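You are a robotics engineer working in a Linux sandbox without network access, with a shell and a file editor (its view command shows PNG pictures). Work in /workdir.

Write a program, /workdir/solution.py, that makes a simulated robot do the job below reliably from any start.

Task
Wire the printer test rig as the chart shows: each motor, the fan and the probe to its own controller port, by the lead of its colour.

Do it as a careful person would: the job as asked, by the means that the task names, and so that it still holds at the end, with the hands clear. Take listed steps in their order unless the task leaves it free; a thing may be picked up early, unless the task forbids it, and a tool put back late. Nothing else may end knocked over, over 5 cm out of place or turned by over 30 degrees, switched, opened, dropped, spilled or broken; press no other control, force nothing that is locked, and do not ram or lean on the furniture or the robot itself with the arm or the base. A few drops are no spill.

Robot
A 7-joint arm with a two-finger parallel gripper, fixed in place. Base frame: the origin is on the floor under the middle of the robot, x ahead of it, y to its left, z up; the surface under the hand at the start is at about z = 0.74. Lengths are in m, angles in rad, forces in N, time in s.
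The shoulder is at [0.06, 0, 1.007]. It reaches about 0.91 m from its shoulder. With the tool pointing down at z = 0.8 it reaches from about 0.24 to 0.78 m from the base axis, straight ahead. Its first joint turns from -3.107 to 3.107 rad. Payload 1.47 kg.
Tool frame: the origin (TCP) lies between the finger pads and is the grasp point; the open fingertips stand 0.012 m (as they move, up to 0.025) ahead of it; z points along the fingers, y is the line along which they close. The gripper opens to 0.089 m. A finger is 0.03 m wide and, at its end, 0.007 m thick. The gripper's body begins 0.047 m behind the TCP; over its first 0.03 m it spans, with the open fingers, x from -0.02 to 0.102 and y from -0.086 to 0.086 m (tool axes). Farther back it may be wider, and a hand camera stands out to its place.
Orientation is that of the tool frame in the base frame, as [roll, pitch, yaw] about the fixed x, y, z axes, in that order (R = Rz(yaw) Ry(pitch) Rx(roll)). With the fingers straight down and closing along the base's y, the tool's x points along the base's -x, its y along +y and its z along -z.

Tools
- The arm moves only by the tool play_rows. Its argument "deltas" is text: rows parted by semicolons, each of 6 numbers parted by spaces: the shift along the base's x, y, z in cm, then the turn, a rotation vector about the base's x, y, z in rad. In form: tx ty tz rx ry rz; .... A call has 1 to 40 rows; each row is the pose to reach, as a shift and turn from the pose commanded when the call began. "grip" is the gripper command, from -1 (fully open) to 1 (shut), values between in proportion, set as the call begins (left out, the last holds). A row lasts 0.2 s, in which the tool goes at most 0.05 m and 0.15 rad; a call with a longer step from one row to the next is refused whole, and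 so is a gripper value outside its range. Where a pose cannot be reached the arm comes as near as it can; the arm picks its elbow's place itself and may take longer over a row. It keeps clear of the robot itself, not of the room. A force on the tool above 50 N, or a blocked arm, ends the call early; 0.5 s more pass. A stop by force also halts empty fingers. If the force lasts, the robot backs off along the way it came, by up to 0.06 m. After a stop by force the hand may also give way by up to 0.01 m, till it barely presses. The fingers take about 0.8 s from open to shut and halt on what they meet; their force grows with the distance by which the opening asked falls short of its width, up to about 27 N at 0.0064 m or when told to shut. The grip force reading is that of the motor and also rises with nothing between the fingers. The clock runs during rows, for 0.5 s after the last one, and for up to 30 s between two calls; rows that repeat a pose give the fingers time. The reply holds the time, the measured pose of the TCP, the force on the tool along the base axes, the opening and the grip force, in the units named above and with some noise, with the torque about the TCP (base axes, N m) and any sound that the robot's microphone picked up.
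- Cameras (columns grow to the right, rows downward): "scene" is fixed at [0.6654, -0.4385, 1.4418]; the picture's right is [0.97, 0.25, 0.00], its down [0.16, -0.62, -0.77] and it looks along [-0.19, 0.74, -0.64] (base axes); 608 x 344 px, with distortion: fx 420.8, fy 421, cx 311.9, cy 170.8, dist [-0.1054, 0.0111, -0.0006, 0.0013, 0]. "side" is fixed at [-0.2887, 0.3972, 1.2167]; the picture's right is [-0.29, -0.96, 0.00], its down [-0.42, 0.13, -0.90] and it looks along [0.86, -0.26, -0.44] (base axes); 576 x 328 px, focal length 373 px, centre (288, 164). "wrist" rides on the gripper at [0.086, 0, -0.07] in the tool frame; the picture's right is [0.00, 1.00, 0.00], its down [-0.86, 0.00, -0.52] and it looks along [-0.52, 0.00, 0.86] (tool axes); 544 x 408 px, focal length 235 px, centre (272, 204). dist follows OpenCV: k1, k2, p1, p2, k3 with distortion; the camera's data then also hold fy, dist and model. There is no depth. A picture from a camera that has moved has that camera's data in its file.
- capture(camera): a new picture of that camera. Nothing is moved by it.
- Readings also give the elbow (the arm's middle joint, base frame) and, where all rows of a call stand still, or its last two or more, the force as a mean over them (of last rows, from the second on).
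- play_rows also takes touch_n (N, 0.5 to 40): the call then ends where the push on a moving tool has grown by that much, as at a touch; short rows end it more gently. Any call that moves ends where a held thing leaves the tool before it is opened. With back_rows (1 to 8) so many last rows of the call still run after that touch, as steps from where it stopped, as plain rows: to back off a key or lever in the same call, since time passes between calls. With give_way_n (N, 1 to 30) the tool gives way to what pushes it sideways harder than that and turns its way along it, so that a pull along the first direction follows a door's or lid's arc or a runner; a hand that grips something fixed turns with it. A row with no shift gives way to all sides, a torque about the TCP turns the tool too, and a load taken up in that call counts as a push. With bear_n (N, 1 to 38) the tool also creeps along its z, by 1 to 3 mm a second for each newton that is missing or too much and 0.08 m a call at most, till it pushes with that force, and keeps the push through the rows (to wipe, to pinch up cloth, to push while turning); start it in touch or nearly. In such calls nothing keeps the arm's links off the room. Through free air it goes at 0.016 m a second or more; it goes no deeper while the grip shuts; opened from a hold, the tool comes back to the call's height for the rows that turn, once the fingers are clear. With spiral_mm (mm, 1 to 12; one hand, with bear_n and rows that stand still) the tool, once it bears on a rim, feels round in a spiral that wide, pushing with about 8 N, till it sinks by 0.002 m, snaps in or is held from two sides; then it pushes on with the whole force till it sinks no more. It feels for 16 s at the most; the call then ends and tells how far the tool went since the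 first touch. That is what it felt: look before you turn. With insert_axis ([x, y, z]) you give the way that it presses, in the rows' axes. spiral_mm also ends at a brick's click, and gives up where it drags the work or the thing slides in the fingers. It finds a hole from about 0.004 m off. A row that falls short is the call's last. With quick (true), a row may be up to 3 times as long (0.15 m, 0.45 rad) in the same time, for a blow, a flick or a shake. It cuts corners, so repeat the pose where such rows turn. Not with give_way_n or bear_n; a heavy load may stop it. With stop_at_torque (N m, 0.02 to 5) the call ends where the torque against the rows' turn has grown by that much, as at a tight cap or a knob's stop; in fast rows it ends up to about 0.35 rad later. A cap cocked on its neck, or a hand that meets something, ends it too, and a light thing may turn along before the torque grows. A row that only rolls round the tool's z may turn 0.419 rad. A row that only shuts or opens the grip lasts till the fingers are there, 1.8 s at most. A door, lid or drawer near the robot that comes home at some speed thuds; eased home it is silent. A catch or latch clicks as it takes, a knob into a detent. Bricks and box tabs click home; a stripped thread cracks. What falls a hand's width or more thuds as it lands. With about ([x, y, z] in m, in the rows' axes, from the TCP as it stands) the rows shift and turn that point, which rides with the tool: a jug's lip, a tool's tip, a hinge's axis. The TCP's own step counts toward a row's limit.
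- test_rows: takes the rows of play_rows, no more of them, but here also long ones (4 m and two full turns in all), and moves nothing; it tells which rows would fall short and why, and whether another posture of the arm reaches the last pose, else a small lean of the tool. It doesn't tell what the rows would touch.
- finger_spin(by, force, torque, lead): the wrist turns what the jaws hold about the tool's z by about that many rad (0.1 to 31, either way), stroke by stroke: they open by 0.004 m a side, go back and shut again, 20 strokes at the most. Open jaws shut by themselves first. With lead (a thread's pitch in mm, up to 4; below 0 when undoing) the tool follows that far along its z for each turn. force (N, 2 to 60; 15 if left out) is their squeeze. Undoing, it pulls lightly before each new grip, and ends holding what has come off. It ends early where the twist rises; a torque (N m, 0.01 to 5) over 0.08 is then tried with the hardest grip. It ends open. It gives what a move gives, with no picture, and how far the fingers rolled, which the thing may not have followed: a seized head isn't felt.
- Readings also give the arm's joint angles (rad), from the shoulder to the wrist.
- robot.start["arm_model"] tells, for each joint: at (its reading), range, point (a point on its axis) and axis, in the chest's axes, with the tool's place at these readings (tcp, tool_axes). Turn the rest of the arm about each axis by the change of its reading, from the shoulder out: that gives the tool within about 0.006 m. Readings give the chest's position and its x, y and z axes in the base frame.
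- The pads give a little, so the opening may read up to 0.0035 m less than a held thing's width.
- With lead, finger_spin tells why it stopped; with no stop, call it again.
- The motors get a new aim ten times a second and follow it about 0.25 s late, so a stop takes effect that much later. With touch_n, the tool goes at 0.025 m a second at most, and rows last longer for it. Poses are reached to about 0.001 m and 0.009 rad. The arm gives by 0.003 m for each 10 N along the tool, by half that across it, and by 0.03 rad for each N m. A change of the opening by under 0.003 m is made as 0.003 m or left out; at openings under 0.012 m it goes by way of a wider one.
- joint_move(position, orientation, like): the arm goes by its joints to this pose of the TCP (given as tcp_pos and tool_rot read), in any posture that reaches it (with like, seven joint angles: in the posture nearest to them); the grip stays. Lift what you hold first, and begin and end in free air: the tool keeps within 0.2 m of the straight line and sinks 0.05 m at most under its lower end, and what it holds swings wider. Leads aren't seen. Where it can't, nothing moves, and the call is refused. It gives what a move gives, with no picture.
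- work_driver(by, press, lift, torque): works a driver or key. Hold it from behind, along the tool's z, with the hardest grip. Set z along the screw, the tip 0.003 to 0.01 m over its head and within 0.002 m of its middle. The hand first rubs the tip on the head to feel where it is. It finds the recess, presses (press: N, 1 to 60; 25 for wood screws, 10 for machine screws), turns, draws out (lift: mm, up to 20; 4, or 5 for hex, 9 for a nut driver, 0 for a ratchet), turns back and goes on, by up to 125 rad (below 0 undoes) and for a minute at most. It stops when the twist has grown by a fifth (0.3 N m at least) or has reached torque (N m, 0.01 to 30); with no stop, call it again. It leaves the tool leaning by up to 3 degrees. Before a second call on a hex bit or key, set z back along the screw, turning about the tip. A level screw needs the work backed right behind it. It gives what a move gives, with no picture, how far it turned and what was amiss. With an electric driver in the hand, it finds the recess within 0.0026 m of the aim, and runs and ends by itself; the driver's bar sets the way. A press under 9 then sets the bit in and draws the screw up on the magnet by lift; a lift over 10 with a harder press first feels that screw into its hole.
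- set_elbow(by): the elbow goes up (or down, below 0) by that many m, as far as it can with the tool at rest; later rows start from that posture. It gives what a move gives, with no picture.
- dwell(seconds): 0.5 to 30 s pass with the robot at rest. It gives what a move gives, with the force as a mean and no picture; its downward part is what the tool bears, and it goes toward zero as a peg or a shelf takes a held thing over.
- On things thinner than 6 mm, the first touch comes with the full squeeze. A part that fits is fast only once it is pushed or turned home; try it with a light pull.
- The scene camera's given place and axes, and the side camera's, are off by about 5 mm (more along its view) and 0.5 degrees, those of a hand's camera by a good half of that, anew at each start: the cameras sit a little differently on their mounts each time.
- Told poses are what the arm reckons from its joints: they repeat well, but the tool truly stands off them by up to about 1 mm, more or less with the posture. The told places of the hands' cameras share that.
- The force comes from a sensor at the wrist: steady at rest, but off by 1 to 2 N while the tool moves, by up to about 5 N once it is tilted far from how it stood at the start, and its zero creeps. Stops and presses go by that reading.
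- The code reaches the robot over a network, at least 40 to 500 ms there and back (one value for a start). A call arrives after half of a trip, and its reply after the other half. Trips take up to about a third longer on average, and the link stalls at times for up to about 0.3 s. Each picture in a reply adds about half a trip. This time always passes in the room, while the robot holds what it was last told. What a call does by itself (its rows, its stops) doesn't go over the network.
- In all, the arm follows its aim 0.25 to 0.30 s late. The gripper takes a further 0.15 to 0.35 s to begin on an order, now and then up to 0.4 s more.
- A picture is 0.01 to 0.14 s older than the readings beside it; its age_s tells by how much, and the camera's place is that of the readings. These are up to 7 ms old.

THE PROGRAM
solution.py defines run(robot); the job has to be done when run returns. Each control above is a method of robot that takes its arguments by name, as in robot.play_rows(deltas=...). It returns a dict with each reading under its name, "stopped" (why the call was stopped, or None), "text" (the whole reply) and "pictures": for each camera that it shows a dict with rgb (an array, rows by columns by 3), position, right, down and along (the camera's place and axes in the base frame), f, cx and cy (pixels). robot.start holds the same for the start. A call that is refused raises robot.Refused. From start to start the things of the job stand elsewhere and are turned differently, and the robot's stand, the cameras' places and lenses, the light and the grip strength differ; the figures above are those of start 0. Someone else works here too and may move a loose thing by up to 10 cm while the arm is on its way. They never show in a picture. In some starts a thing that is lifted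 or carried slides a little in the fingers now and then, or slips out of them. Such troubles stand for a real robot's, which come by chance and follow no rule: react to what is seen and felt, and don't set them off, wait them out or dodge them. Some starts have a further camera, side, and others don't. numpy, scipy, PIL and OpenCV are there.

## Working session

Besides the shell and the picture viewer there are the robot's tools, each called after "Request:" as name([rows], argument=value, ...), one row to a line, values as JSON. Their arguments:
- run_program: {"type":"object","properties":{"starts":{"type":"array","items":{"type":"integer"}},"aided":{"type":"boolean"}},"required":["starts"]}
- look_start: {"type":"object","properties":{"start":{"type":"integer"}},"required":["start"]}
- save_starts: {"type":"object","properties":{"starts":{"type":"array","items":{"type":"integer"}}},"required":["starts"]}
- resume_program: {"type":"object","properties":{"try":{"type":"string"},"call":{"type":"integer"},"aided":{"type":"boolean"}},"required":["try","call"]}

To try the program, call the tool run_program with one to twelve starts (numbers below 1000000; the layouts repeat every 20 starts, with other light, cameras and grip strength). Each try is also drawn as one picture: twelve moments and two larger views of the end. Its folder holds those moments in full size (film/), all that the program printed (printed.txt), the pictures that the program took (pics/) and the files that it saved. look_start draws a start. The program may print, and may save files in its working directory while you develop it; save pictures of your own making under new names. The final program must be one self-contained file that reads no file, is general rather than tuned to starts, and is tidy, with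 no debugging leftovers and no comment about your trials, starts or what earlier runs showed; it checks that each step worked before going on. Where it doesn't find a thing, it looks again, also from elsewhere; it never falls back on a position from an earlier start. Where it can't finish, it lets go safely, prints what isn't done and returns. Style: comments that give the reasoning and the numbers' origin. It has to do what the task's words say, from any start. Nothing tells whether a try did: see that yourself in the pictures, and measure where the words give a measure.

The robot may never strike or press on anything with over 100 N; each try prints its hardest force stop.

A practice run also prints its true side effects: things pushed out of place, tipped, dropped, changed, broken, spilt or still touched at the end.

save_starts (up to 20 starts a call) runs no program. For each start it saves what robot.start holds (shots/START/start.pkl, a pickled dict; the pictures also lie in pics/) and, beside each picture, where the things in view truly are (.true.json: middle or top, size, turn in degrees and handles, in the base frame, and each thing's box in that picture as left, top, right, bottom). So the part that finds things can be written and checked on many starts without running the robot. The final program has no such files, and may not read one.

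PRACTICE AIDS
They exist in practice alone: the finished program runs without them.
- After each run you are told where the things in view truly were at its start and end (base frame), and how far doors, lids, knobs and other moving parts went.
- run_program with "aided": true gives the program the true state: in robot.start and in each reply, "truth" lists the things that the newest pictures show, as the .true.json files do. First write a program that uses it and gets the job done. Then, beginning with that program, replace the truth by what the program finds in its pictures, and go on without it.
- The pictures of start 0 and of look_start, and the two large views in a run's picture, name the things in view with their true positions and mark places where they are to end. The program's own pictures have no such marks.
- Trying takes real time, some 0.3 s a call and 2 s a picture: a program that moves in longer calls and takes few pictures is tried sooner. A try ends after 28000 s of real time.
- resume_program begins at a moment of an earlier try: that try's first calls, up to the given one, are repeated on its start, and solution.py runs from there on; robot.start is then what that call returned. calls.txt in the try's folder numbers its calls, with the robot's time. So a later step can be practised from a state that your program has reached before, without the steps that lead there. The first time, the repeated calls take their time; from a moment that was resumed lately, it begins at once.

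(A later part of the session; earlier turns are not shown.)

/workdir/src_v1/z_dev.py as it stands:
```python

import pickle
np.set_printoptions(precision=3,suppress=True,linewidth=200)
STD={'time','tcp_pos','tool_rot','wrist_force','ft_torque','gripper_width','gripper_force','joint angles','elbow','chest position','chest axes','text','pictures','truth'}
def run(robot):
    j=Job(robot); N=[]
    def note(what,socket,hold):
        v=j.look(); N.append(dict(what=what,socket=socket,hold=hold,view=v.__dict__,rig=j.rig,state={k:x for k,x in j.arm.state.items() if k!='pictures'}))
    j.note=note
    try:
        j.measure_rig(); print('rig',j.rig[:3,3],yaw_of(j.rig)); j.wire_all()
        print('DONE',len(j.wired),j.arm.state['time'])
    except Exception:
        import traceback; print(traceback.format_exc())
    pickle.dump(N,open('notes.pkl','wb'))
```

```bash
cd /workdir && cat src/g_plan.py
```

```text
# ---------------------------------------------------------------------------- the bench

LEAD_LENGTH = 0.46              # between the fronts of a lead's two plug bodies
CELL, STRIDE = 0.002, 0.006     # the grain of the top view, and of a traced cable
EDGE_X, EDGE_Y = -0.33, 0.39    # the bench's front and left edges, in the rig frame

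# Costs are in m: what a thing counts for against so much of a detour.
Grip = namedtuple('Grip', 'cost index middle yaw')
# A way to move a lead by its cable. grip and drop are frames on the bench with x toward the
# plugs; the cable runs through the fingers at the angle turn to that. length is how much of
# the lead hangs from the fingers, 0 if it is only dragged.
Relay = namedtuple('Relay', 'cost colour grip drop turn length')


def heading(angle):
    return np.stack([np.cos(angle), np.sin(angle)], -1)


class Bench:
    """A top view of where each lead lies, from one survey. Places are in the rig frame."""

    def __init__(self, sights, rig, shoulder):
        self.sights, self.rig = sights, rig
        self.shoulder = apply(inverse(rig), shoulder)[:2]
        self.xs, self.ys = spaced(0.24, CELL) - 0.24, spaced(0.46, CELL)
        points = grid(raised(rig, 0.003), self.xs, self.ys)
        nearest = np.argmin([sight.remoteness(points) for sight in sights], 0)
        self.maps = {}
        for colour in CHART:
            top = np.choose(nearest, [sight.view.sample(sight.colours[colour] * sight.clear, points)
                                      for sight in sights])
            # What is wider than two plugs, or faint, is the floor or the robot's foot.
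            self.maps[colour] = ramp(cv2.morphologyEx(top, cv2.MORPH_TOPHAT, disc(17)), 0.35, 0.75)

    def cells(self, points):
        return ((np.asarray(points)[..., :2] - (self.xs[0], self.ys[0])) / CELL).astype(np.float32)

    def read(self, image, points):
        cells = self.cells(points)
        values = cv2.remap(image, cells.reshape(1, -1, 2), None, cv2.INTER_LINEAR)
        return values.reshape(cells.shape[:-1])

    def others(self, colour):
        return np.max([self.maps[other] for other in CHART if other != colour], 0)

    def place(self, plug):
        """The middle of the plug's body, and its heading."""
        return apply(inverse(self.rig), body_middle(plug))[:2], yaw_of(inverse(self.rig) @ plug.pose)

    def trace(self, plug):
        """A lead's course from the front of one plug on, a point every STRIDE (beam search)."""
        worth = np.maximum(cv2.GaussianBlur(self.maps[plug.colour], (0, 0), 0.7),
                           0.15 * self.others(plug.colour))
        turns = np.linspace(-0.45, 0.45, 7)     # no bend is tighter than 13 mm in radius
        middle, yaw = self.place(plug)
        along = SHAPE[plug.colour].length / 2 - STRIDE * np.arange(6)
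        paths = (middle + along[:, None] * heading(yaw))[None]
        angles, scores = np.array([yaw + np.pi]), np.zeros(1)
        while (paths.shape[1] - 1) * STRIDE < LEAD_LENGTH:
            angles = (angles[:, None] + turns).ravel()
            paths = np.repeat(paths, len(turns), 0)
            ends = paths[:, -1] + STRIDE * heading(angles)
            scores = (scores[:, None] - 1.5 * turns ** 2).ravel() + self.read(worth, ends)
            order = np.argsort(-scores)
            states = np.round(np.column_stack([ends / CELL, angles / 0.15])[order])
            keep = order[np.sort(np.unique(states, axis=0, return_index=True)[1])[:400]]
            paths = np.concatenate([paths, ends[:, None]], 1)[keep]
            angles, scores = angles[keep], scores[keep]
        return paths[0]

    def courses(self, plugs):
        """Trace each lead that has a loose plug; off the bench, only these courses count."""
        courses = {colour: max((self.trace(plug) for plug in found),
                               key=lambda course: self.read(self.maps[colour], course).sum())
                   for colour, found in plugs.items() if found}
        for colour in CHART:
            keep = np.float32((self.xs > EDGE_X + 0.02) & (self.ys[:, None] < EDGE_Y - 0.01))
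            if colour in courses:
                cv2.polylines(keep, [np.int32(self.cells(courses[colour]) + 0.5)], False, 1.0, 5)
            self.maps[colour] = self.maps[colour] * keep
        return courses

    def beyond_reach(self, points, margin=0.0):
        """How far points lie outside the ring that the hand reaches pointing down.

        Told is 0.24 to 0.78 m from the base's axis, which is 0.06 m behind the shoulder.
        """
        radius = np.linalg.norm(points - self.shoulder, axis=-1)
        return np.maximum(np.maximum(0.19 - radius, radius - 0.71) + margin, 0)

    def crowded(self, plug):
        """Whether another plug lies where the fingers would land beside this one."""
        thick = cv2.morphologyEx(np.max(list(self.maps.values()), 0), cv2.MORPH_OPEN, disc(5))
        inner = SHAPE[plug.colour].width / 2 + GAP
        lands = np.linspace(inner + 0.001, inner + FINGER_THICK, 4)
        points = grid(inverse(self.rig) @ plug.pose, spaced(FINGER_HALF, CELL) - 0.02, np.r_[-lands, lands])
        return self.read(thick, points).mean() > 0.08

    def cable_grips(self, colour, course, span, avoid):
        """The places at which the fingers could take a cable, within a span of its course."""
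        others = self.others(colour)
        for index in range(*span):
            piece = course[index - 2:index + 3]         # about a finger's width
            middle, (dx, dy) = piece.mean(0), piece[0] - piece[-1]
            pose = frame(*middle, yaw=np.arctan2(dy, dx))
            clutter = self.read(others, grid(pose, spaced(0.018, CELL), spaced(0.018, CELL))).mean()
            far = np.vstack([course[:index - 7], course[index + 8:]])
            # One cable right across makes a clutter of 0.11; it would be gripped as well.
            cost = (3 * clutter + 0.3 * (np.linalg.norm(far - middle, axis=1).min() < 0.022)
                    + 0.15 * (1 - self.read(self.maps[colour], piece).mean())
                    + 0.1 * sum(np.linalg.norm(middle - spot) < 0.02 for spot in avoid))
            yield Grip(cost, index, middle, yaw_of(pose))

    def landing(self, colour, offsets, goals, tether):
        """Where to lay a held cable down so that its plugs come to lie on bare wood.

        offsets are the plugs' places as seen from the fingers and goals their sockets' y, both
        from right to left; tether is None or a wired socket's y and the cable left to it.
        """
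        others = self.others(colour)
        others = others + cv2.morphologyEx(others, cv2.MORPH_OPEN, disc(5))     # plugs count twice
        # The plug with the fingers beside it needs 36 mm; it lands to within about 12 mm.
        clutter = cv2.blur(cv2.blur(others, (19, 15)), (11, 13))
        x, y = np.meshgrid(np.arange(-0.36, -0.1, 0.005), spaced(0.34, 0.005))
        hands, options = np.column_stack([x.ravel(), y.ravel()]), []
        for yaw in spaced(0.6, 0.15):
            cost = 0.08 * abs(yaw) + 5 * self.beyond_reach(hands)
            if tether:
                cost += 5 * np.maximum(np.linalg.norm(hands - (0, tether[0]), axis=1) - tether[1], 0)
            for offset, goal in zip(offsets, goals):
                spots = hands + frame(yaw=yaw)[:2, :2] @ offset
                cost += (1.5 * self.read(clutter, spots) + 5 * self.beyond_reach(spots)
                         + 0.5 * abs(spots[:, 1] - goal) + 0.25 * abs(spots[:, 0] + 0.1)
                         + 5 * np.maximum(spots[:, 0] + 0.075, 0) + 5 * np.maximum(abs(spots[:, 1]) - 0.33, 0))
            options.append((cost.min(), frame(*hands[cost.argmin()], yaw=yaw)))
        cost, pose = min(options, key=lambda option: option[0])
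        # The plugs cannot be nearer to their sockets than the spread of the laid lead allows.
        return cost - 0.5 * abs(np.ptp(goals) - np.ptp([offset[1] for offset in offsets])), pose

    def lift(self, colour, course, sockets, avoid):
        """The best way to lift a lead, or its one loose end, and lay it before its sockets."""
        goals, last = sorted(socket_y(socket) for socket in sockets), len(course) - 1
        whole = len(sockets) == 2
        ends = course[[0, last]] if whole else course[:1]

        def facing(grip):
            dx, dy = ends.mean(0) - grip.middle
            return np.arctan2(dy, dx)

        def cost(grip):
            # A lead keeps its shape. Held anywhere but at the tip of its U it lands twisted.
            skew = abs(np.cos(grip.yaw - facing(grip))) if whole else 0.0
            return (grip.cost + STRIDE * abs(grip.index - (last / 2 if whole else 12))
                    + 0.7 * max(skew - 0.4, 0) + 12 * self.beyond_reach(grip.middle))

        grip = min(self.cable_grips(colour, course, (22, last - 21) if whole else (10, 30), avoid), key=cost)
        pose = frame(*grip.middle, yaw=facing(grip))
        if whole:
            # Laid down, the U is 84 mm wide, and its bend takes up 33 mm of each strand.
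            side = 0.042 * np.sign((ends[0] - ends[1]) @ pose[:2, 1])
            offsets = [(STRIDE * grip.index - 0.046, side), (STRIDE * (last - grip.index) - 0.046, -side)]
            offsets, tether = sorted(offsets, key=lambda offset: offset[1]), None
        else:
            offsets = [(STRIDE * grip.index - 0.018, 0.0)]
            tether = sum(CHART[colour][1:]) - goals[0], STRIDE * (last - grip.index) - 0.09
        more, drop = self.landing(colour, offsets, goals, tether)
        length = max(offset[0] for offset in offsets) + 0.035
        return cost(grip), Relay(more, colour, pose, drop, grip.yaw - facing(grip), length)

    def drag(self, colour, course, avoid):
        """The best way to drag a lead till the tip of its U lies free and within reach."""
        last = len(course) - 1
        tip = course[last // 2 - 3:last // 2 + 4].mean(0)

        def cost(grip):
            return grip.cost + 0.4 * STRIDE * abs(grip.index - last / 2) + 2 * self.beyond_reach(grip.middle)

        grip = min(self.cable_grips(colour, course, (10, last - 9), avoid), key=cost)
        shifts = np.stack(np.meshgrid(*[spaced(0.14, 0.01)] * 2), -1).reshape(-1, 2)
        ends = course[[0, last], 0][:, None] + shifts[:, 0]
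        # The tip lags behind the fingers, so it is given 0.04 m to spare all round.
        costs = (0.3 * abs(np.linalg.norm(shifts, axis=1) - 0.07)
                 + 3 * self.read(cv2.blur(self.others(colour), (40, 40)), tip + shifts)
                 + 5 * self.beyond_reach(tip + shifts, 0.04) + 5 * self.beyond_reach(grip.middle + shifts)
                 + 5 * np.maximum(EDGE_X - 0.03 - tip[0] - shifts[:, 0], 0)
                 + 5 * np.maximum(abs(tip[1] + shifts[:, 1]) - 0.34, 0)
                 + 5 * np.maximum(ends.max(0) + 0.02, 0) + 5 * np.maximum(EDGE_X + 0.1 - ends.min(0), 0))
        drop = frame(*(grip.middle + shifts[costs.argmin()]), yaw=grip.yaw)
        return cost(grip), Relay(0.0, colour, frame(*grip.middle, yaw=grip.yaw), drop, 0.0, 0.0)

    def relay(self, colour, course, sockets, avoid, drags):
        """What to do next with a lead, and what that counts for against the other leads."""
        cost, relay = self.lift(colour, course, sockets, avoid)
        if len(sockets) == 2:
            drag_cost, drag = self.drag(colour, course, avoid)
            # A drag is an extra step, and the less promising the more often it has been tried.
            if drag_cost + 0.16 + 0.12 * drags < cost:
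                cost, relay = drag_cost + 0.16, drag
            # A tip that lies where the wired leads will hang is best taken before they do.
            cost -= 1.5 * max(course[len(course) // 2, 0] + 0.25, 0)
        # A lead that lies over this one is likely to be dragged along.
        covered = STRIDE * self.read(self.others(colour), course).sum()
        return relay._replace(cost=relay.cost + cost + 3 * covered + 0.4 * (len(sockets) == 2))

    def wiring(self, plugs, sockets):
        """Which of a freshly laid lead's plugs goes first, and to which socket."""
        if len(plugs) == 1:
            return plugs[0], sockets[0]
        ahead = sum(heading(self.place(plug)[1]) for plug in plugs)
        plugs = sorted(plugs, key=lambda plug: self.place(plug)[0] @ (-ahead[1], ahead[0]))
        sockets = sorted(sockets, key=socket_y)

        def cost(index):
            x, y = self.place(plugs[1 - index])[0]
            beyond = (2 * index - 1) * (socket_y(sockets[index]) - y)
            # The first plug must not pass its twin, and should drag it as little as can be.
            return np.hypot(x, beyond) + 1.0 * (beyond < 0.03)

        index = min((0, 1), key=cost)
        return plugs[index], sockets[index]
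```

```bash
cd /workdir && cat src/g_job.py src/y_log.py src/z_dev.py
```

```text
# ---------------------------------------------------------------------------- the job

CARRY_Z = 0.05          # a carried plug's middle above the bench: it clears the plugged-in ones


# What the opening reads with one cable between the pads, which give; with two it is more.
CABLE_HELD = 0.0003, 0.005


def plug_held(shape):
    """What the opening reads with just a plug between the pads; a cable would add 3 mm."""
    return shape.width - 0.002, shape.width + 0.002


def hold_for(lean):
    """The tool in the plug's frame: fingers 5 mm behind the body's front, 1 mm above its foot."""
    sin, cos = np.sin(lean), np.cos(lean)
    return frame(-0.005 - TIP_Z * sin - FINGER_HALF * cos, 0,
                 -0.005 + TIP_Z * cos + FINGER_HALF * sin) @ hand(lean)


# Points on the hand's hull: the fingertips, the knuckles of the nearly shut gripper, the camera.
HAND_POINTS = np.vstack([corners((-FINGER_HALF, FINGER_HALF), (-0.018, 0.018), (TIP_Z,)),
                         corners((-0.022, 0.022), np.linspace(-0.068, 0.068, 9), (-0.045,)),
                         corners(np.linspace(0.03, 0.104, 5), np.linspace(-0.048, 0.048, 7), (-0.045,))])


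class Job:
    def __init__(self, robot):
        self.robot = robot
        self.arm = Arm(robot)
        self.fix = np.eye(4)
        self.mount = inverse(self.arm.pose) @ View(robot.start['pictures']['wrist']).told
        self.rig = None
        self.wired = set()
        self.failures = dict.fromkeys(CHART, 0)
        self.drags = dict.fromkeys(CHART, 0)
        self.failed_grips = []

    # ------------------------------------------------------------------------ looking

    def look(self):
        picture = self.robot.capture(camera='wrist')['pictures']['wrist']
        return View(picture, self.fix, self.mount, self.arm.opening)

    def look_from(self, spot, lean=0.0, **options):
        reached = self.arm.travel(self.arm.reaching(spot @ hand(lean)), **options)
        return self.look() if reached else None

    def search_views(self):
        """The pictures at hand, then new ones from high up, ever farther to both sides."""
        for picture in self.robot.start['pictures'].values():
            yield View(picture)
        x, y = self.robot.start['tcp_pos'][:2]
        for swing in (0.0, 0.6, -0.6, 1.2, -1.2):
            view = self.look_from(frame(z=BENCH_Z + 0.35, yaw=np.arctan2(y, x) + swing) @ frame(0.45))
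            if view:
                yield view

    def find_rig(self):
        self.arm.move(frame(z=max(0, BENCH_Z + 0.34 - self.arm.pose[2, 3])) @ self.arm.pose,
                      opening=FULL_OPEN)
        for view in self.search_views():
            score, guess = spot_controller(view)
            if score < 0.6:
                continue
            # Check it from above the height of the chart (0.29 m) before going any lower.
            view = self.look_from(guess @ frame(-0.16, 0, 0.34))
            score, guess = spot_controller(view) if view else (0, None)
            if score > 0.7:
                return guess
        raise Trouble('the controller is nowhere in sight')

    def measure_rig(self):
        self.rig = self.find_rig()
        self.arm.park_spot = apply(self.rig, (-0.2, 0, 0))
        views = [self.look_from(self.rig @ frame(-0.09, 0, 0.15))]
        for margin in (0.012, 0.005):
            self.rig, self.fix, count, miss = adjust(views, self.rig, self.fix, margin)
        for x, y, z, yaw, lean in ((-0.05, 0, 0.095, 0.5, 0), (-0.06, 0.235, 0.095, 0, 0.35),
                                   (-0.06, 0.19, 0.11, 0, 0), (-0.06, 0, 0.095, 0, 0.45),
                                   (-0.05, 0, 0.095, -0.5, 0), (-0.06, -0.19, 0.11, 0, 0),
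                                   (-0.06, -0.235, 0.095, 0, 0.35)):
            view = self.look_from(self.rig @ frame(x, y, z, yaw), lean)
            if view:
                views.append(view)
        for margin in (0.006, 0.003):
            self.rig, self.fix, count, miss = adjust(views, self.rig, self.fix, margin)

    def survey(self, spots):
        """Look at the bench from above these places of it."""
        sights = []
        for x, y in spots:
            # Tipped back by 0.22 rad the camera sees 0.28 m of bench, past the open fingers.
            poses = [self.rig @ frame(x - 0.04 * k, y * (1 - 0.6 * k), 0.2) @ hand(-0.22)
                     for k in np.linspace(0, 1, 11)]
            pose = next((pose for pose in poses if self.arm.slack(pose) > 0.012), poses[-1])
            if self.arm.travel(pose, opening=FULL_OPEN):
                sights.append(Sight(self.look(), self.rig))
        if not sights:
            raise Trouble('the arm cannot look at the bench')
        return Bench(sights, self.rig, self.arm.shoulder)

    def survey_all(self):
        side = 0.25 if apply(inverse(self.rig), self.arm.pose[:3, 3])[1] > 0 else -0.25
        return self.survey([(-0.09, side), (-0.25, side), (-0.25, 0), (-0.09, 0),
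                            (-0.09, -side), (-0.25, -side)])

    def seat(self, socket):
        return self.rig @ frame(0, socket_y(socket), SOCKET_Z)

    def open_sockets(self, colour):
        return [socket for socket in SOCKETS if socket[0] == colour and socket not in self.wired]

    def loose_plugs(self, sights, colour, near=None):
        seats = [self.seat(socket) for socket in self.wired if socket[0] == colour]
        return find_plugs(sights, colour, seats, near)[:2 - len(seats)] if len(seats) < 2 else []

    def close_look(self, plug):
        """The plug as seen from just above; it is followed if it has been moved a little."""
        for _ in range(3):
            poses = (self.arm.reaching(raised(plug.pose, up) @ hand()) for up in (0.075, 0.115))
            pose = next((pose for pose in poses if self.clear_of_rig(pose)), None)
            if pose is None or not self.arm.travel(pose, opening=0.05):
                raise Trouble('the arm cannot look at the plug')
            found = self.loose_plugs([Sight(self.look(), self.rig)], plug.colour, body_middle(plug))
            if not found:
                raise Trouble('the plug is no longer where it was')
            last, plug = plug, min(found, key=lambda other: np.linalg.norm(body_middle(other) - body_middle(plug)))
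            if np.linalg.norm(plug.pose[:3, 3] - last.pose[:3, 3]) < 0.008:
                break
        return plug

    # ------------------------------------------------------------------------ holding

    def clear_of_rig(self, pose):
        points = apply(inverse(self.rig) @ pose, HAND_POINTS)
        return not any(((points > solid.min(0)) & (points < solid.max(0))).all(1).any() for solid in rig_solids())

    def choose_hold(self, plug, socket):
        """The plainest way to take a plug to its socket: the hold, and the plug's final pose.

        The hand may lean forward for reach, and a round plug may go in rolled.
        """
        rolls = spaced(0.4, 0.1) if plug.colour in ROUND_HOLE else (0,)
        options = sorted(((lean, roll) for lean in np.arange(0, 0.53, 0.04) for roll in rolls),
                         key=lambda option: option[0] + 0.6 * abs(option[1]))
        for margin in (0.02, 0.006):
            for lean, roll in options:
                hold, seat = hold_for(lean), self.seat(socket) @ frame(roll=roll)
                poses = [plug.pose @ hold, raised(plug.pose, CARRY_Z) @ hold, seat @ frame(0.003) @ hold]
                if all(self.arm.slack(pose) > margin and self.clear_of_rig(pose) for pose in poses):
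                    return hold, seat
        raise Trouble('the plug is out of reach')

    def holds(self, openings):
        return openings[0] < self.arm.opening < openings[1]

    def carry(self, target, openings):
        """Move a held thing, but never tug: a seated plug may let go at 5 N."""
        stopped = self.arm.move(target, touch_n=5)
        if not self.holds(openings):
            raise Trouble('it has slipped out of the fingers %s' % self.arm.opening)
        if stopped:
            raise Trouble('the lead is caught: %s' % stopped[:90])

    def let_go(self, opening):
        self.arm.grip(opening)
        self.arm.move(raised(self.arm.pose, 0.05))

    def note(self, *args):
        pass

    # ------------------------------------------------------------------------ laying a lead out

    def relay_path(self, relay):
        """The hand's poses: over the cable, on it, lifted clear, and round a quarter circle down."""
        grip, drop, length = self.rig @ relay.grip, self.rig @ relay.drop, relay.length
        # The aim is under the bench's level, for a bend that droops beyond its edge.
        spots = [raised(grip, 0.03), raised(grip, -0.007)]
        if length:
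            top = length + 0.07     # the plugs then hang 0.05 m over the bench
            # The lead is lifted well inside the bench's edge, in case it slips.
            inward = frame(max(EDGE_X + 0.09 - relay.grip[0, 3], 0), 0, top)
            spots += [self.rig @ inward @ relay.grip, drop @ frame(length, 0, top)]
            spots += [drop @ frame(length * (1 - np.sin(angle)), 0, 0.01 + length * np.cos(angle))
                      for angle in (0.3, 0.8, 1.2, np.pi / 2)]
        else:
            spots += [raised(grip, 0.015), raised(drop, 0.015)]
        paths = [[self.arm.reaching(spot @ frame(z=TIP_Z, yaw=relay.turn + flip) @ hand())
                  for spot in spots] for flip in (0, np.pi)]
        for path in sorted(paths, key=self.arm.winding):
            if self.arm.prepare(path):
                return path
        raise Trouble('no posture lifts the lead')

    def lay_out(self, relay):
        """Take a lead by its cable out from among the others, and lay it on top of them."""
        arm = self.arm
        over, grip, *way = self.relay_path(relay)
        try:
            arm.move(raised(over, 0.04), opening=0.018)
            arm.move(over)
            # The fingers stay on the bench as they shut: the cable's middle is only 2 mm up.
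            arm.move(grip, touch_n=3)
            arm.grip(0)
            print('  cable', round(arm.pose[2, 3] - grip[2, 3] - 0.007, 4), arm.opening, arm.force)
            if not self.holds(CABLE_HELD):
                raise Trouble('the fingers did not get the cable alone')
            arm.move(raised(arm.pose, 0.006))
            for pose in way:
                self.carry(pose, CABLE_HELD)
            print('  laid', arm.opening)
        except Trouble:
            if self.holds(CABLE_HELD):
                arm.move(over, touch_n=8)
            raise
        finally:
            self.let_go(0.022)

    # ------------------------------------------------------------------------ plugging in

    def pick(self, plug, grasp):
        """Close the fingers on a plug; returns how much higher than planned they hold it."""
        arm, width = self.arm, SHAPE[plug.colour].width
        arm.move(raised(grasp, 0.03), opening=width + 2 * GAP, rest=2)
        stopped = arm.move(grasp, touch_n=4)
        if arm.pose[2, 3] - grasp[2, 3] > 0.005:
            raise Trouble('the fingers landed on something %.4f' % (arm.pose[2, 3] - grasp[2, 3]))
        if stopped:
            arm.move(raised(arm.pose, 0.001))
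        arm.grip(0)
        if arm.opening > width + 0.002:
            # Most likely a cable beside the plug is caught too; pass over its 4 mm.
            print('  wide', arm.opening)
            arm.grip(width + 2 * GAP)
            arm.move(raised(grasp, 0.0045))
            arm.grip(0)
        high = arm.pose[2, 3] - grasp[2, 3]
        print('  grip', bool(stopped), round(high, 4), arm.opening)
        if not self.holds(plug_held(SHAPE[plug.colour])):
            raise Trouble('the fingers did not get the plug alone')
        return high

    def depth(self, seat, hold):
        """How far the front of the held plug's body is past the socket's face."""
        return (inverse(seat) @ self.arm.pose @ inverse(hold))[0, 3]

    def push(self, seat, hold, zero, clicks):
        """Push along the socket's axis in small steps till the plug clicks; says if it did.

        The arm gives about 0.5 mm per newton, and not straight back, so each step also
        takes away the side load, which would wedge the plug.
        """
        arm, axes = self.arm, seat[:3, :3]
        log = []
        for _ in range(20):
            along, *across = axes.T @ (arm.force - zero)
            log.append('%.1f:%.0f,%.0f,%.0f' % (1000 * self.depth(seat, hold), along, *across))
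            # Fits take up to 35 N. 4 mm past its seat the plug is sliding in the fingers.
            if arm.clicks > clicks or -along > 41 or self.depth(seat, hold) > 0.004:
                break
            if arm.nudge(axes @ (np.clip((44 + along) / 6000, 0.0015, 0.003), *np.multiply(across, 0.0002))):
                break
        for _ in range(4):
            if np.linalg.norm(arm.force - zero) < 4:
                break
            arm.nudge(0.0003 * (arm.force - zero))
        print('  push', arm.clicks > clicks, ' '.join(log))
        return arm.clicks > clicks

    def insert(self, shape, seat, hold):
        """Feel the held plug into its socket and push it home."""
        arm = self.arm
        before = seat @ frame(-shape.nose - 0.007) @ hold
        self.carry(before, plug_held(shape))
        arm.settle(before)
        self.note('before', hold)
        zero, clicks = arm.force, arm.clicks
        arm.move(seat @ frame(-shape.nose + 0.005) @ hold, touch_n=3)
        touched = self.depth(seat, hold)
        arm.move(arm.pose, rest=2, bear_n=12, spiral_mm=4, insert_axis=[float(value) for value in seat[:3, 0]])
        print('  touch %.1f -> %.1f' % (1000 * touched, 1000 * self.depth(seat, hold)), str(arm.state['stopped'])[17:90])
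        if self.depth(seat, hold) < min(touched + 0.0018, -shape.nose + 0.004):
            self.note('failed', hold)
            raise Trouble('the plug does not find its socket')
        if self.push(seat, hold, zero, clicks):
            return
        # It slides in the fingers: take it by the sleeve, where they bear on the body's back.
        self.note('short', hold)
        behind = frame(-shape.length + 0.005) @ hold
        back = frame(*(-seat[:3, 0] * (shape.length + self.depth(seat, hold) + 0.003))) @ arm.pose
        arm.grip(shape.width + 2 * GAP)
        arm.move(back, touch_n=6)
        arm.grip(0.008)
        if not self.push(seat, behind, zero, clicks):
            self.note('failed', hold)
            # Take it out again, so that it can be tried afresh.
            arm.grip(shape.width + 2 * GAP)
            arm.move(frame(*(-seat[:3, 0] * (self.depth(seat, hold) + 0.003))) @ arm.pose, touch_n=6)
            arm.grip(0)
            raise Trouble('the plug does not click home')

    def put_back(self, shape, hold):
        """Lay a plug that is still held on the bench, clear of the sockets."""
        here = inverse(self.rig) @ self.arm.pose @ inverse(hold)
        x, y, z = here[:3, 3]
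        self.arm.move(self.rig @ frame(min(x, -shape.nose - 0.012) - x) @ here @ hold, touch_n=35)
        self.arm.move(self.rig @ frame(min(x, -0.06), y, 0.0065, yaw_of(here)) @ hold, touch_n=4)

    def plug_in(self, plug, socket):
        plug, shape = self.close_look(plug), SHAPE[plug.colour]
        hold, seat = self.choose_hold(plug, socket)
        grasp = plug.pose @ hold
        lifted = raised(grasp, CARRY_Z - 0.006)
        above = raised(seat @ frame(-shape.nose - 0.014), CARRY_Z - SOCKET_Z)
        if not self.arm.prepare([lifted, grasp, lifted, above @ hold, seat @ hold]):
            raise Trouble('no posture carries the plug to its socket')
        self.arm.move(lifted)
        try:
            hold = raised(hold, self.pick(plug, grasp))
            self.carry(lifted, plug_held(shape))
            self.carry(above @ hold, plug_held(shape))
            self.insert(shape, seat, hold)
        except Trouble:
            if self.holds(plug_held(shape)):
                self.put_back(shape, hold)
            raise
        finally:
            self.let_go(shape.width + 2 * GAP)
        self.wired.add(socket)

    # ------------------------------------------------------------------------ the whole

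    def wire_lead(self, relay):
        """Lay a lead out, then plug in what is loose of it."""
        try:
            self.lay_out(relay)
        except Trouble:
            self.failed_grips.append(relay.grip[:2, 3])
            raise
        if not relay.length:
            self.drags[relay.colour] += 1
            return
        x, y, _ = apply(relay.drop, (relay.length, 0, 0))
        while self.open_sockets(relay.colour):
            bench, sockets = self.survey([(min(x, -0.09), y)]), self.open_sockets(relay.colour)
            plugs = self.loose_plugs(bench.sights, relay.colour)
            print('  plugs', [(bench.place(plug)[0].round(3), round(np.degrees(bench.place(plug)[1])), bool(plug.free), bool(bench.crowded(plug))) for plug in plugs])
            if len(plugs) < len(sockets) or any(bench.crowded(plug) for plug in plugs):
                raise Trouble('a plug does not lie free')
            plug, socket = bench.wiring(plugs, sockets)
            print('WIRE', socket[1])
            self.plug_in(plug, socket)

    def wire_all(self):
        for count in range(24):
            bench = self.survey_all()
            fills = {socket: seat_fill(bench.sights, socket[0], self.seat(socket)) for socket in SOCKETS}
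            print('SURVEY', count, round(self.arm.state['time']), ' '.join('%s%.1f' % ('*' * (s in self.wired), f) for s, f in fills.items()))
            if len(self.wired) == len(SOCKETS):
                break
            courses = bench.courses({colour: self.loose_plugs(bench.sights, colour) for colour in CHART})
            relays = [bench.relay(colour, course, self.open_sockets(colour), self.failed_grips, self.drags[colour])
                      for colour, course in courses.items()]
            if not relays:
                raise Trouble('no loose plug is in sight')
            # A half wired lead comes first, unless it has failed again and again.
            relay = min(relays, key=lambda relay: relay.cost + 0.1 * self.failures[relay.colour])
            print('  costs', {r.colour[:3]: round(float(r.cost), 2) for r in relays})
            print('LAY', relay.colour, 'drag' if not relay.length else 'bend' if len(self.open_sockets(relay.colour)) == 2 else 'end', round(np.degrees(relay.turn)) % 180, relay.grip[:2, 3], round(np.degrees(yaw_of(relay.grip))), '->', relay.drop[:2, 3], round(np.degrees(yaw_of(relay.drop))), round(relay.length, 3))
            try:
                self.wire_lead(relay)
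            except Trouble as trouble:
                print('TROUBLE', trouble)
                self.failures[relay.colour] += 1

_log=open('log.txt','w')
def print(*a):
    _log.write(' '.join(str(x) for x in a)+'\n'); _log.flush()

import pickle
np.set_printoptions(precision=3,suppress=True,linewidth=200)
def run(robot):
    j=Job(robot); N=[]; B=[]
    def note(what,hold):
        v=j.look(); N.append(dict(what=what,hold=hold,view=v.__dict__,rig=j.rig,state={k:x for k,x in j.arm.state.items() if k!='pictures'}))
    j.note=note
    try:
        j.measure_rig(); print('rig',j.rig[:3,3],yaw_of(j.rig)); pickle.dump((j.rig,j.fix,j.mount),open('cal.pkl','wb')); j.wire_all()
        print('DONE',len(j.wired),j.arm.state['time'])
    except Exception:
        import traceback; print(traceback.format_exc())
    pickle.dump(N,open('notes.pkl','wb'))
```

Request:
run_program(starts=[62,67,69,41,43,46,48,50])

```text
start 62: the program ran to its end; ended at 1513 s after 879 calls; force stops 0; side effects: none; picture: runs/013_start62/film.png
truly, at the start (base frame, m): red lead middle [0.339, -0.13, 0.743]; red plug middle [0.463, -0.116, 0.746], turned -95.0 degrees; red plug middle [0.459, -0.164, 0.746], turned -95.0 degrees; green lead middle [0.284, -0.098, 0.744]; green plug middle [0.388, -0.029, 0.746], turned -68.0 degrees; green plug middle [0.407, -0.073, 0.746], turned -67.0 degrees; blue lead middle [0.379, -0.404, 0.743]; blue plug middle [0.48, -0.338, 0.746], turned -61.0 degrees; blue plug middle [0.504, -0.38, 0.746], turned -61.0 degrees; yellow lead middle [0.5, -0.161, 0.743]; yellow plug middle [0.594, -0.084, 0.746], turned -97.0 degrees; yellow plug middle [0.587, -0.131, 0.746], turned -97.0 degrees; black lead middle [0.484, -0.654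, 0.743]; black plug middle [0.572, -0.567, 0.746], turned -56.0 degrees; black plug middle [0.598, -0.607, 0.746], turned -56.0 degrees; white lead middle [0.338, -0.483, 0.743]
truly, at the end (base frame, m): red lead middle [0.504, -0.092, 0.753]; red plug middle [0.613, 0.02, 0.766], turned -89.0 degrees; red plug middle [0.613, -0.205, 0.766], turned -92.0 degrees; green lead middle [0.499, -0.155, 0.754]; green plug middle [0.613, -0.055, 0.766], turned -89.0 degrees; green plug middle [0.613, -0.239, 0.766], turned -91.0 degrees; blue lead middle [0.498, -0.182, 0.756]; blue plug middle [0.613, -0.13, 0.766], turned -90.0 degrees; blue plug middle [0.613, -0.273, 0.766], turned -92.0 degrees; yellow lead middle [0.505, -0.409, 0.752]; yellow plug middle [0.613, -0.307, 0.766], turned -90.0 degrees; yellow plug middle [0.613, -0.45, 0.766], turned -91.0 degrees; black lead middle [0.496, -0.438, 0.751]; black plug middle [0.607, -0.342, 0.765], turned -86.0 degrees; black plug middle [0.611, -0.525, 0.766], turned -90.0 degrees; white lead middle [0.504, -0.487, 0.751]

start 67: the program ran to its end; ended at 1671 s after 951 calls; force stops 0; side effects: none; picture: runs/013_start67/film.png
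truly, at the start (base frame, m): red lead middle [0.472, -0.114, 0.747]; red plug middle [0.588, -0.072, 0.746], turned -80.0 degrees; red plug middle [0.596, -0.12, 0.746], turned -80.0 degrees; green lead middle [0.283, -0.011, 0.741]; green plug middle [0.404, 0.023, 0.746], turned -85.0 degrees; green plug middle [0.407, -0.025, 0.746], turned -85.0 degrees; blue lead middle [0.415, -0.316, 0.744]; blue plug middle [0.526, -0.256, 0.746], turned -72.0 degrees; blue plug middle [0.539, -0.303, 0.746], turned -74.0 degrees; yellow lead middle [0.374, -0.123, 0.743]; yellow plug middle [0.496, -0.149, 0.746], turned -113.0 degrees; yellow plug middle [0.477, -0.194, 0.746], turned -113.0 degrees; black lead middle [0.478, -0.432, 0.743]; black plug middle [0.601, -0.408, 0.746], turned -95.0 degrees; black plug middle [0.597, -0.456, 0.746], turned -95.0 degrees; white lead middle [0.403, -0.349, 0.744]
truly, at the end (base frame, m): red lead middle [0.504, -0.042, 0.751]; red plug middle [0.613, 0.07, 0.766], turned -88.0 degrees; red plug middle [0.613, -0.155, 0.766], turned -91.0 degrees; green lead middle [0.498, -0.096, 0.752]; green plug middle [0.613, -0.005, 0.766], turned -90.0 degrees; green plug middle [0.613, -0.189, 0.766], turned -91.0 degrees; blue lead middle [0.495, -0.145, 0.756]; blue plug middle [0.613, -0.08, 0.766], turned -90.0 degrees; blue plug middle [0.613, -0.223, 0.766], turned -92.0 degrees; yellow lead middle [0.496, -0.326, 0.756]; yellow plug middle [0.613, -0.257, 0.766], turned -89.0 degrees; yellow plug middle [0.613, -0.4, 0.766], turned -90.0 degrees; black lead middle [0.5, -0.394, 0.752]; black plug middle [0.61, -0.291, 0.766], turned -90.0 degrees; black plug middle [0.611, -0.475, 0.766], turned -89.0 degrees; white lead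 middle [0.505, -0.441, 0.756]

start 69: the program ran to its end; ended at 1596 s after 898 calls; force stops 0; side effects: none; picture: runs/013_start69/film.png
truly, at the start (base frame, m): red lead middle [0.498, 0.326, 0.744]; red plug middle [0.603, 0.398, 0.746], turned -64.0 degrees; red plug middle [0.617, 0.353, 0.746], turned -67.0 degrees; green lead middle [0.395, 0.432, 0.743]; green plug middle [0.49, 0.514, 0.746], turned -60.0 degrees; green plug middle [0.514, 0.473, 0.746], turned -60.0 degrees; blue lead middle [0.537, 0.058, 0.742]; blue plug middle [0.636, 0.049, 0.746], turned -75.0 degrees; blue plug middle [0.649, 0.003, 0.746], turned -75.0 degrees; yellow lead middle [0.523, 0.26, 0.744]; yellow plug middle [0.647, 0.266, 0.746], turned -94.0 degrees; yellow plug middle [0.641, 0.219, 0.746], turned -99.0 degrees; black lead middle [0.389, -0.028, 0.743]; black plug middle [0.513, -0.026, 0.746], turned -100.0 degrees; black plug middle [0.504, -0.074, 0.746], turned -100.0 degrees; white lead middle [0.471, 0.003, 0.743]
truly, at the end (base frame, m): red lead middle [0.554, 0.408, 0.752]; red plug middle [0.663, 0.52, 0.766], turned -89.0 degrees; red plug middle [0.663, 0.295, 0.766], turned -92.0 degrees; green lead middle [0.549, 0.354, 0.751]; green plug middle [0.663, 0.445, 0.766], turned -89.0 degrees; green plug middle [0.663, 0.261, 0.766], turned -91.0 degrees; blue lead middle [0.584, 0.352, 0.757]; blue plug middle [0.663, 0.37, 0.766], turned -91.0 degrees; blue plug middle [0.663, 0.227, 0.766], turned -91.0 degrees; yellow lead middle [0.545, 0.124, 0.758]; yellow plug middle [0.663, 0.05, 0.766], turned 88.0 degrees; yellow plug middle [0.663, 0.193, 0.766], turned 91.0 degrees; black lead middle [0.547, 0.067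, 0.758]; black plug middle [0.661, 0.159, 0.767], turned -92.0 degrees; black plug middle [0.66, -0.025, 0.766], turned -91.0 degrees; white lead middle [0.569, 0.037, 0.755]

start 41: the program ran to its end; ended at 1703 s after 958 calls; force stops 1, the hardest at 53 N; side effects: none; picture: runs/013_start41/film.png
truly, at the start (base frame, m): red lead middle [0.363, -0.014, 0.743]; red plug middle [0.474, 0.021, 0.746], turned -88.0 degrees; red plug middle [0.495, -0.023, 0.746], turned -90.0 degrees; green lead middle [0.365, 0.082, 0.743]; green plug middle [0.482, 0.141, 0.746], turned -70.0 degrees; green plug middle [0.484, 0.093, 0.746], turned -74.0 degrees; blue lead middle [0.431, -0.217, 0.743]; blue plug middle [0.556, -0.204, 0.746], turned -95.0 degrees; blue plug middle [0.552, -0.252, 0.746], turned -95.0 degrees; yellow lead middle [0.369, -0.089, 0.743]; yellow plug middle [0.494, -0.083, 0.746], turned -98.0 degrees; yellow plug middle [0.487, -0.13, 0.746], turned -98.0 degrees; black lead middle [0.395, -0.496, 0.743]; black plug middle [0.495, -0.423, 0.746], turned -65.0 degrees; black plug middle [0.515, -0.467, 0.746], turned -65.0 degrees; white lead middle [0.355, -0.363, 0.743]
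truly, at the end (base frame, m): red lead middle [0.504, 0.003, 0.758]; red plug middle [0.612, 0.119, 0.766], turned -87.0 degrees; red plug middle [0.613, -0.105, 0.766], turned -90.0 degrees; green lead middle [0.499, -0.051, 0.752]; green plug middle [0.613, 0.045, 0.766], turned -88.0 degrees; green plug middle [0.613, -0.139, 0.766], turned -91.0 degrees; blue lead middle [0.494, -0.101, 0.751]; blue plug middle [0.612, -0.03, 0.766], turned -88.0 degrees; blue plug middle [0.613, -0.173, 0.766], turned -92.0 degrees; yellow lead middle [0.497, -0.279, 0.758]; yellow plug middle [0.613, -0.207, 0.766], turned -89.0 degrees; yellow plug middle [0.613, -0.349, 0.766], turned -92.0 degrees; black lead middle [0.498, -0.335, 0.751]; black plug middle [0.611, -0.241, 0.766], turned -89.0 degrees; black plug middle [0.611, -0.425, 0.766], turned -91.0 degrees; white lead middle [0.505, -0.382, 0.756]

start 43: the program ran to its end; ended at 1433 s after 821 calls; force stops 0; side effects: none; picture: runs/013_start43/film.png
truly, at the start (base frame, m): red lead middle [0.34, 0.125, 0.744]; red plug middle [0.453, 0.071, 0.746], turned -124.0 degrees; red plug middle [0.425, 0.032, 0.746], turned -129.0 degrees; green lead middle [0.391, 0.117, 0.744]; green plug middle [0.506, 0.165, 0.746], turned -79.0 degrees; green plug middle [0.516, 0.118, 0.746], turned -78.0 degrees; blue lead middle [0.395, -0.235, 0.743]; blue plug middle [0.499, -0.166, 0.746], turned -67.0 degrees; blue plug middle [0.517, -0.21, 0.746], turned -67.0 degrees; yellow lead middle [0.431, -0.003, 0.743]; yellow plug middle [0.542, 0.06, 0.746], turned -88.0 degrees; yellow plug middle [0.544, 0.012, 0.746], turned -88.0 degrees; black lead middle [0.297, -0.369, 0.743];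 black plug middle [0.414, -0.327, 0.746], turned -82.0 degrees; black plug middle [0.421, -0.375, 0.746], turned -82.0 degrees; white lead middle [0.235, -0.146, 0.741]
truly, at the end (base frame, m): red lead middle [0.454, 0.108, 0.752]; red plug middle [0.563, 0.22, 0.766], turned -88.0 degrees; red plug middle [0.563, -0.005, 0.766], turned -91.0 degrees; green lead middle [0.464, 0.049, 0.759]; green plug middle [0.563, 0.145, 0.766], turned 91.0 degrees; green plug middle [0.563, -0.039, 0.766], turned 89.0 degrees; blue lead middle [0.444, -0.002, 0.751]; blue plug middle [0.563, 0.07, 0.766], turned -89.0 degrees; blue plug middle [0.562, -0.073, 0.766], turned -90.0 degrees; yellow lead middle [0.449, -0.197, 0.751]; yellow plug middle [0.563, -0.107, 0.766], turned -90.0 degrees; yellow plug middle [0.563, -0.25, 0.766], turned -91.0 degrees; black lead middle [0.448, -0.233, 0.753]; black plug middle [0.561, -0.141, 0.766], turned -89.0 degrees; black plug middle [0.561, -0.325, 0.766], turned -91.0 degrees; white lead middle [0.454, -0.292, 0.754]

start 46: the program ran to its end; ended at 1383 s after 777 calls; force stops 0; side effects: none; picture: runs/013_start46/film.png
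truly, at the start (base frame, m): red lead middle [0.233, 0.35, 0.743]; red plug middle [0.338, 0.415, 0.746], turned -69.0 degrees; red plug middle [0.355, 0.37, 0.746], turned -69.0 degrees; green lead middle [0.136, 0.378, 0.743]; green plug middle [0.251, 0.427, 0.746], turned -78.0 degrees; green plug middle [0.261, 0.38, 0.746], turned -78.0 degrees; blue lead middle [0.492, 0.243, 0.743]; blue plug middle [0.533, 0.364, 0.746], turned -40.0 degrees; blue plug middle [0.57, 0.333, 0.746], turned -40.0 degrees; yellow lead middle [0.356, 0.292, 0.743]; yellow plug middle [0.469, 0.344, 0.746], turned -77.0 degrees; yellow plug middle [0.48, 0.297, 0.746], turned -77.0 degrees; black lead middle [0.574, 0.065, 0.743]; black plug middle [0.659, 0.141, 0.746], turned -66.0 degrees; black plug middle [0.696, 0.111, 0.746], turned -59.0 degrees; white lead middle [0.56, 0.135, 0.744]
truly, at the end (base frame, m): red lead middle [0.349, 0.434, 0.752]; red plug middle [0.349, 0.589, 0.766], turned -44.0 degrees; red plug middle [0.508, 0.43, 0.766], turned -47.0 degrees; green lead middle [0.385, 0.389, 0.752]; green plug middle [0.402, 0.536, 0.766], turned -44.0 degrees; green plug middle [0.531, 0.406, 0.766], turned -46.0 degrees; blue lead middle [0.434, 0.34, 0.753]; blue plug middle [0.455, 0.483, 0.766], turned -45.0 degrees; blue plug middle [0.556, 0.382, 0.766], turned -46.0 degrees; yellow lead middle [0.547, 0.222, 0.752]; yellow plug middle [0.58, 0.357, 0.766], turned -44.0 degrees; yellow plug middle [0.681, 0.256, 0.766], turned -46.0 degrees; black lead middle [0.588, 0.187, 0.753]; black plug middle [0.603, 0.332, 0.766], turned -45.0 degrees; black plug middle [0.732, 0.202, 0.766], turned -46.0 degrees; white lead middle [0.629, 0.153, 0.757]

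start 48: the program ran to its end; ended at 1333 s after 765 calls; force stops 0; side effects: none; picture: runs/013_start48/film.png
truly, at the start (base frame, m): red lead middle [0.417, -0.085, 0.748]; red plug middle [0.517, -0.014, 0.746], turned -65.0 degrees; red plug middle [0.537, -0.057, 0.746], turned -65.0 degrees; green lead middle [0.408, 0.137, 0.743]; green plug middle [0.531, 0.16, 0.746], turned -90.0 degrees; green plug middle [0.53, 0.112, 0.746], turned -90.0 degrees; blue lead middle [0.413, -0.142, 0.743]; blue plug middle [0.534, -0.108, 0.746], turned -85.0 degrees; blue plug middle [0.538, -0.156, 0.746], turned -85.0 degrees; yellow lead middle [0.321, -0.031, 0.743]; yellow plug middle [0.447, -0.03, 0.746], turned -101.0 degrees; yellow plug middle [0.438, -0.077, 0.746], turned -101.0 degrees; black lead middle [0.393, -0.5, 0.743]; black plug middle [0.509, -0.458, 0.746], turned -81.0 degrees; black plug middle [0.516, -0.505, 0.746], turned -81.0 degrees; white lead middle [0.357, -0.359, 0.743]
truly, at the end (base frame, m): red lead middle [0.454, 0.059, 0.757]; red plug middle [0.563, 0.17, 0.766], turned -89.0 degrees; red plug middle [0.563, -0.054, 0.766], turned -92.0 degrees; green lead middle [0.448, 0.006, 0.752]; green plug middle [0.563, 0.095, 0.766], turned -89.0 degrees; green plug middle [0.562, -0.088, 0.766], turned -93.0 degrees; blue lead middle [0.482, -0.062, 0.76]; blue plug middle [0.563, 0.02, 0.766], turned -88.0 degrees; blue plug middle [0.562, -0.123, 0.766], turned -90.0 degrees; yellow lead middle [0.445, -0.225, 0.753]; yellow plug middle [0.563, -0.157, 0.766], turned -90.0 degrees; yellow plug middle [0.563, -0.3, 0.766], turned -92.0 degrees; black lead middle [0.448, -0.285, 0.753]; black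 plug middle [0.562, -0.191, 0.766], turned -89.0 degrees; black plug middle [0.561, -0.375, 0.766], turned -90.0 degrees; white lead middle [0.454, -0.337, 0.752]

start 50: the program ran to its end; ended at 1179 s after 637 calls; force stops 0; side effects: none; picture: runs/013_start50/film.png
truly, at the start (base frame, m): red lead middle [0.292, 0.466, 0.743]; red plug middle [0.403, 0.523, 0.746], turned -74.0 degrees; red plug middle [0.416, 0.477, 0.746], turned -74.0 degrees; green lead middle [0.35, 0.369, 0.743]; green plug middle [0.454, 0.44, 0.746], turned -67.0 degrees; green plug middle [0.473, 0.395, 0.746], turned -67.0 degrees; blue lead middle [0.637, 0.077, 0.744]; blue plug middle [0.68, 0.188, 0.746], turned -26.0 degrees; blue plug middle [0.723, 0.167, 0.746], turned -26.0 degrees; yellow lead middle [0.537, 0.158, 0.743]; yellow plug middle [0.568, 0.28, 0.746], turned -24.0 degrees; yellow plug middle [0.611, 0.257, 0.746], turned -26.0 degrees; black lead middle [0.573, 0.015, 0.743]; black plug middle [0.677, 0.082, 0.746], turned -68.0 degrees; black plug middle [0.695, 0.037, 0.746], turned -69.0 degrees; white lead middle [0.521, 0.081, 0.744]
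truly, at the end (base frame, m): red lead middle [0.398, 0.424, 0.762]; red plug middle [0.384, 0.554, 0.766], turned -44.0 degrees; red plug middle [0.543, 0.395, 0.766], turned -46.0 degrees; green lead middle [0.424, 0.351, 0.755]; green plug middle [0.437, 0.5, 0.766], turned -44.0 degrees; green plug middle [0.568, 0.371, 0.766], turned -45.0 degrees; blue lead middle [0.452, 0.319, 0.753]; blue plug middle [0.49, 0.447, 0.766], turned -45.0 degrees; blue plug middle [0.591, 0.346, 0.766], turned -46.0 degrees; yellow lead middle [0.584, 0.187, 0.753]; yellow plug middle [0.616, 0.322, 0.766], turned -45.0 degrees; yellow plug middle [0.717, 0.221, 0.766], turned -45.0 degrees; black lead middle [0.623, 0.151, 0.752]; black plug middle [0.637, 0.296, 0.766], turned -45.0 degrees; black plug middle [0.768, 0.167, 0.766], turned -46.0 degrees; white lead middle [0.665, 0.118, 0.752]
```

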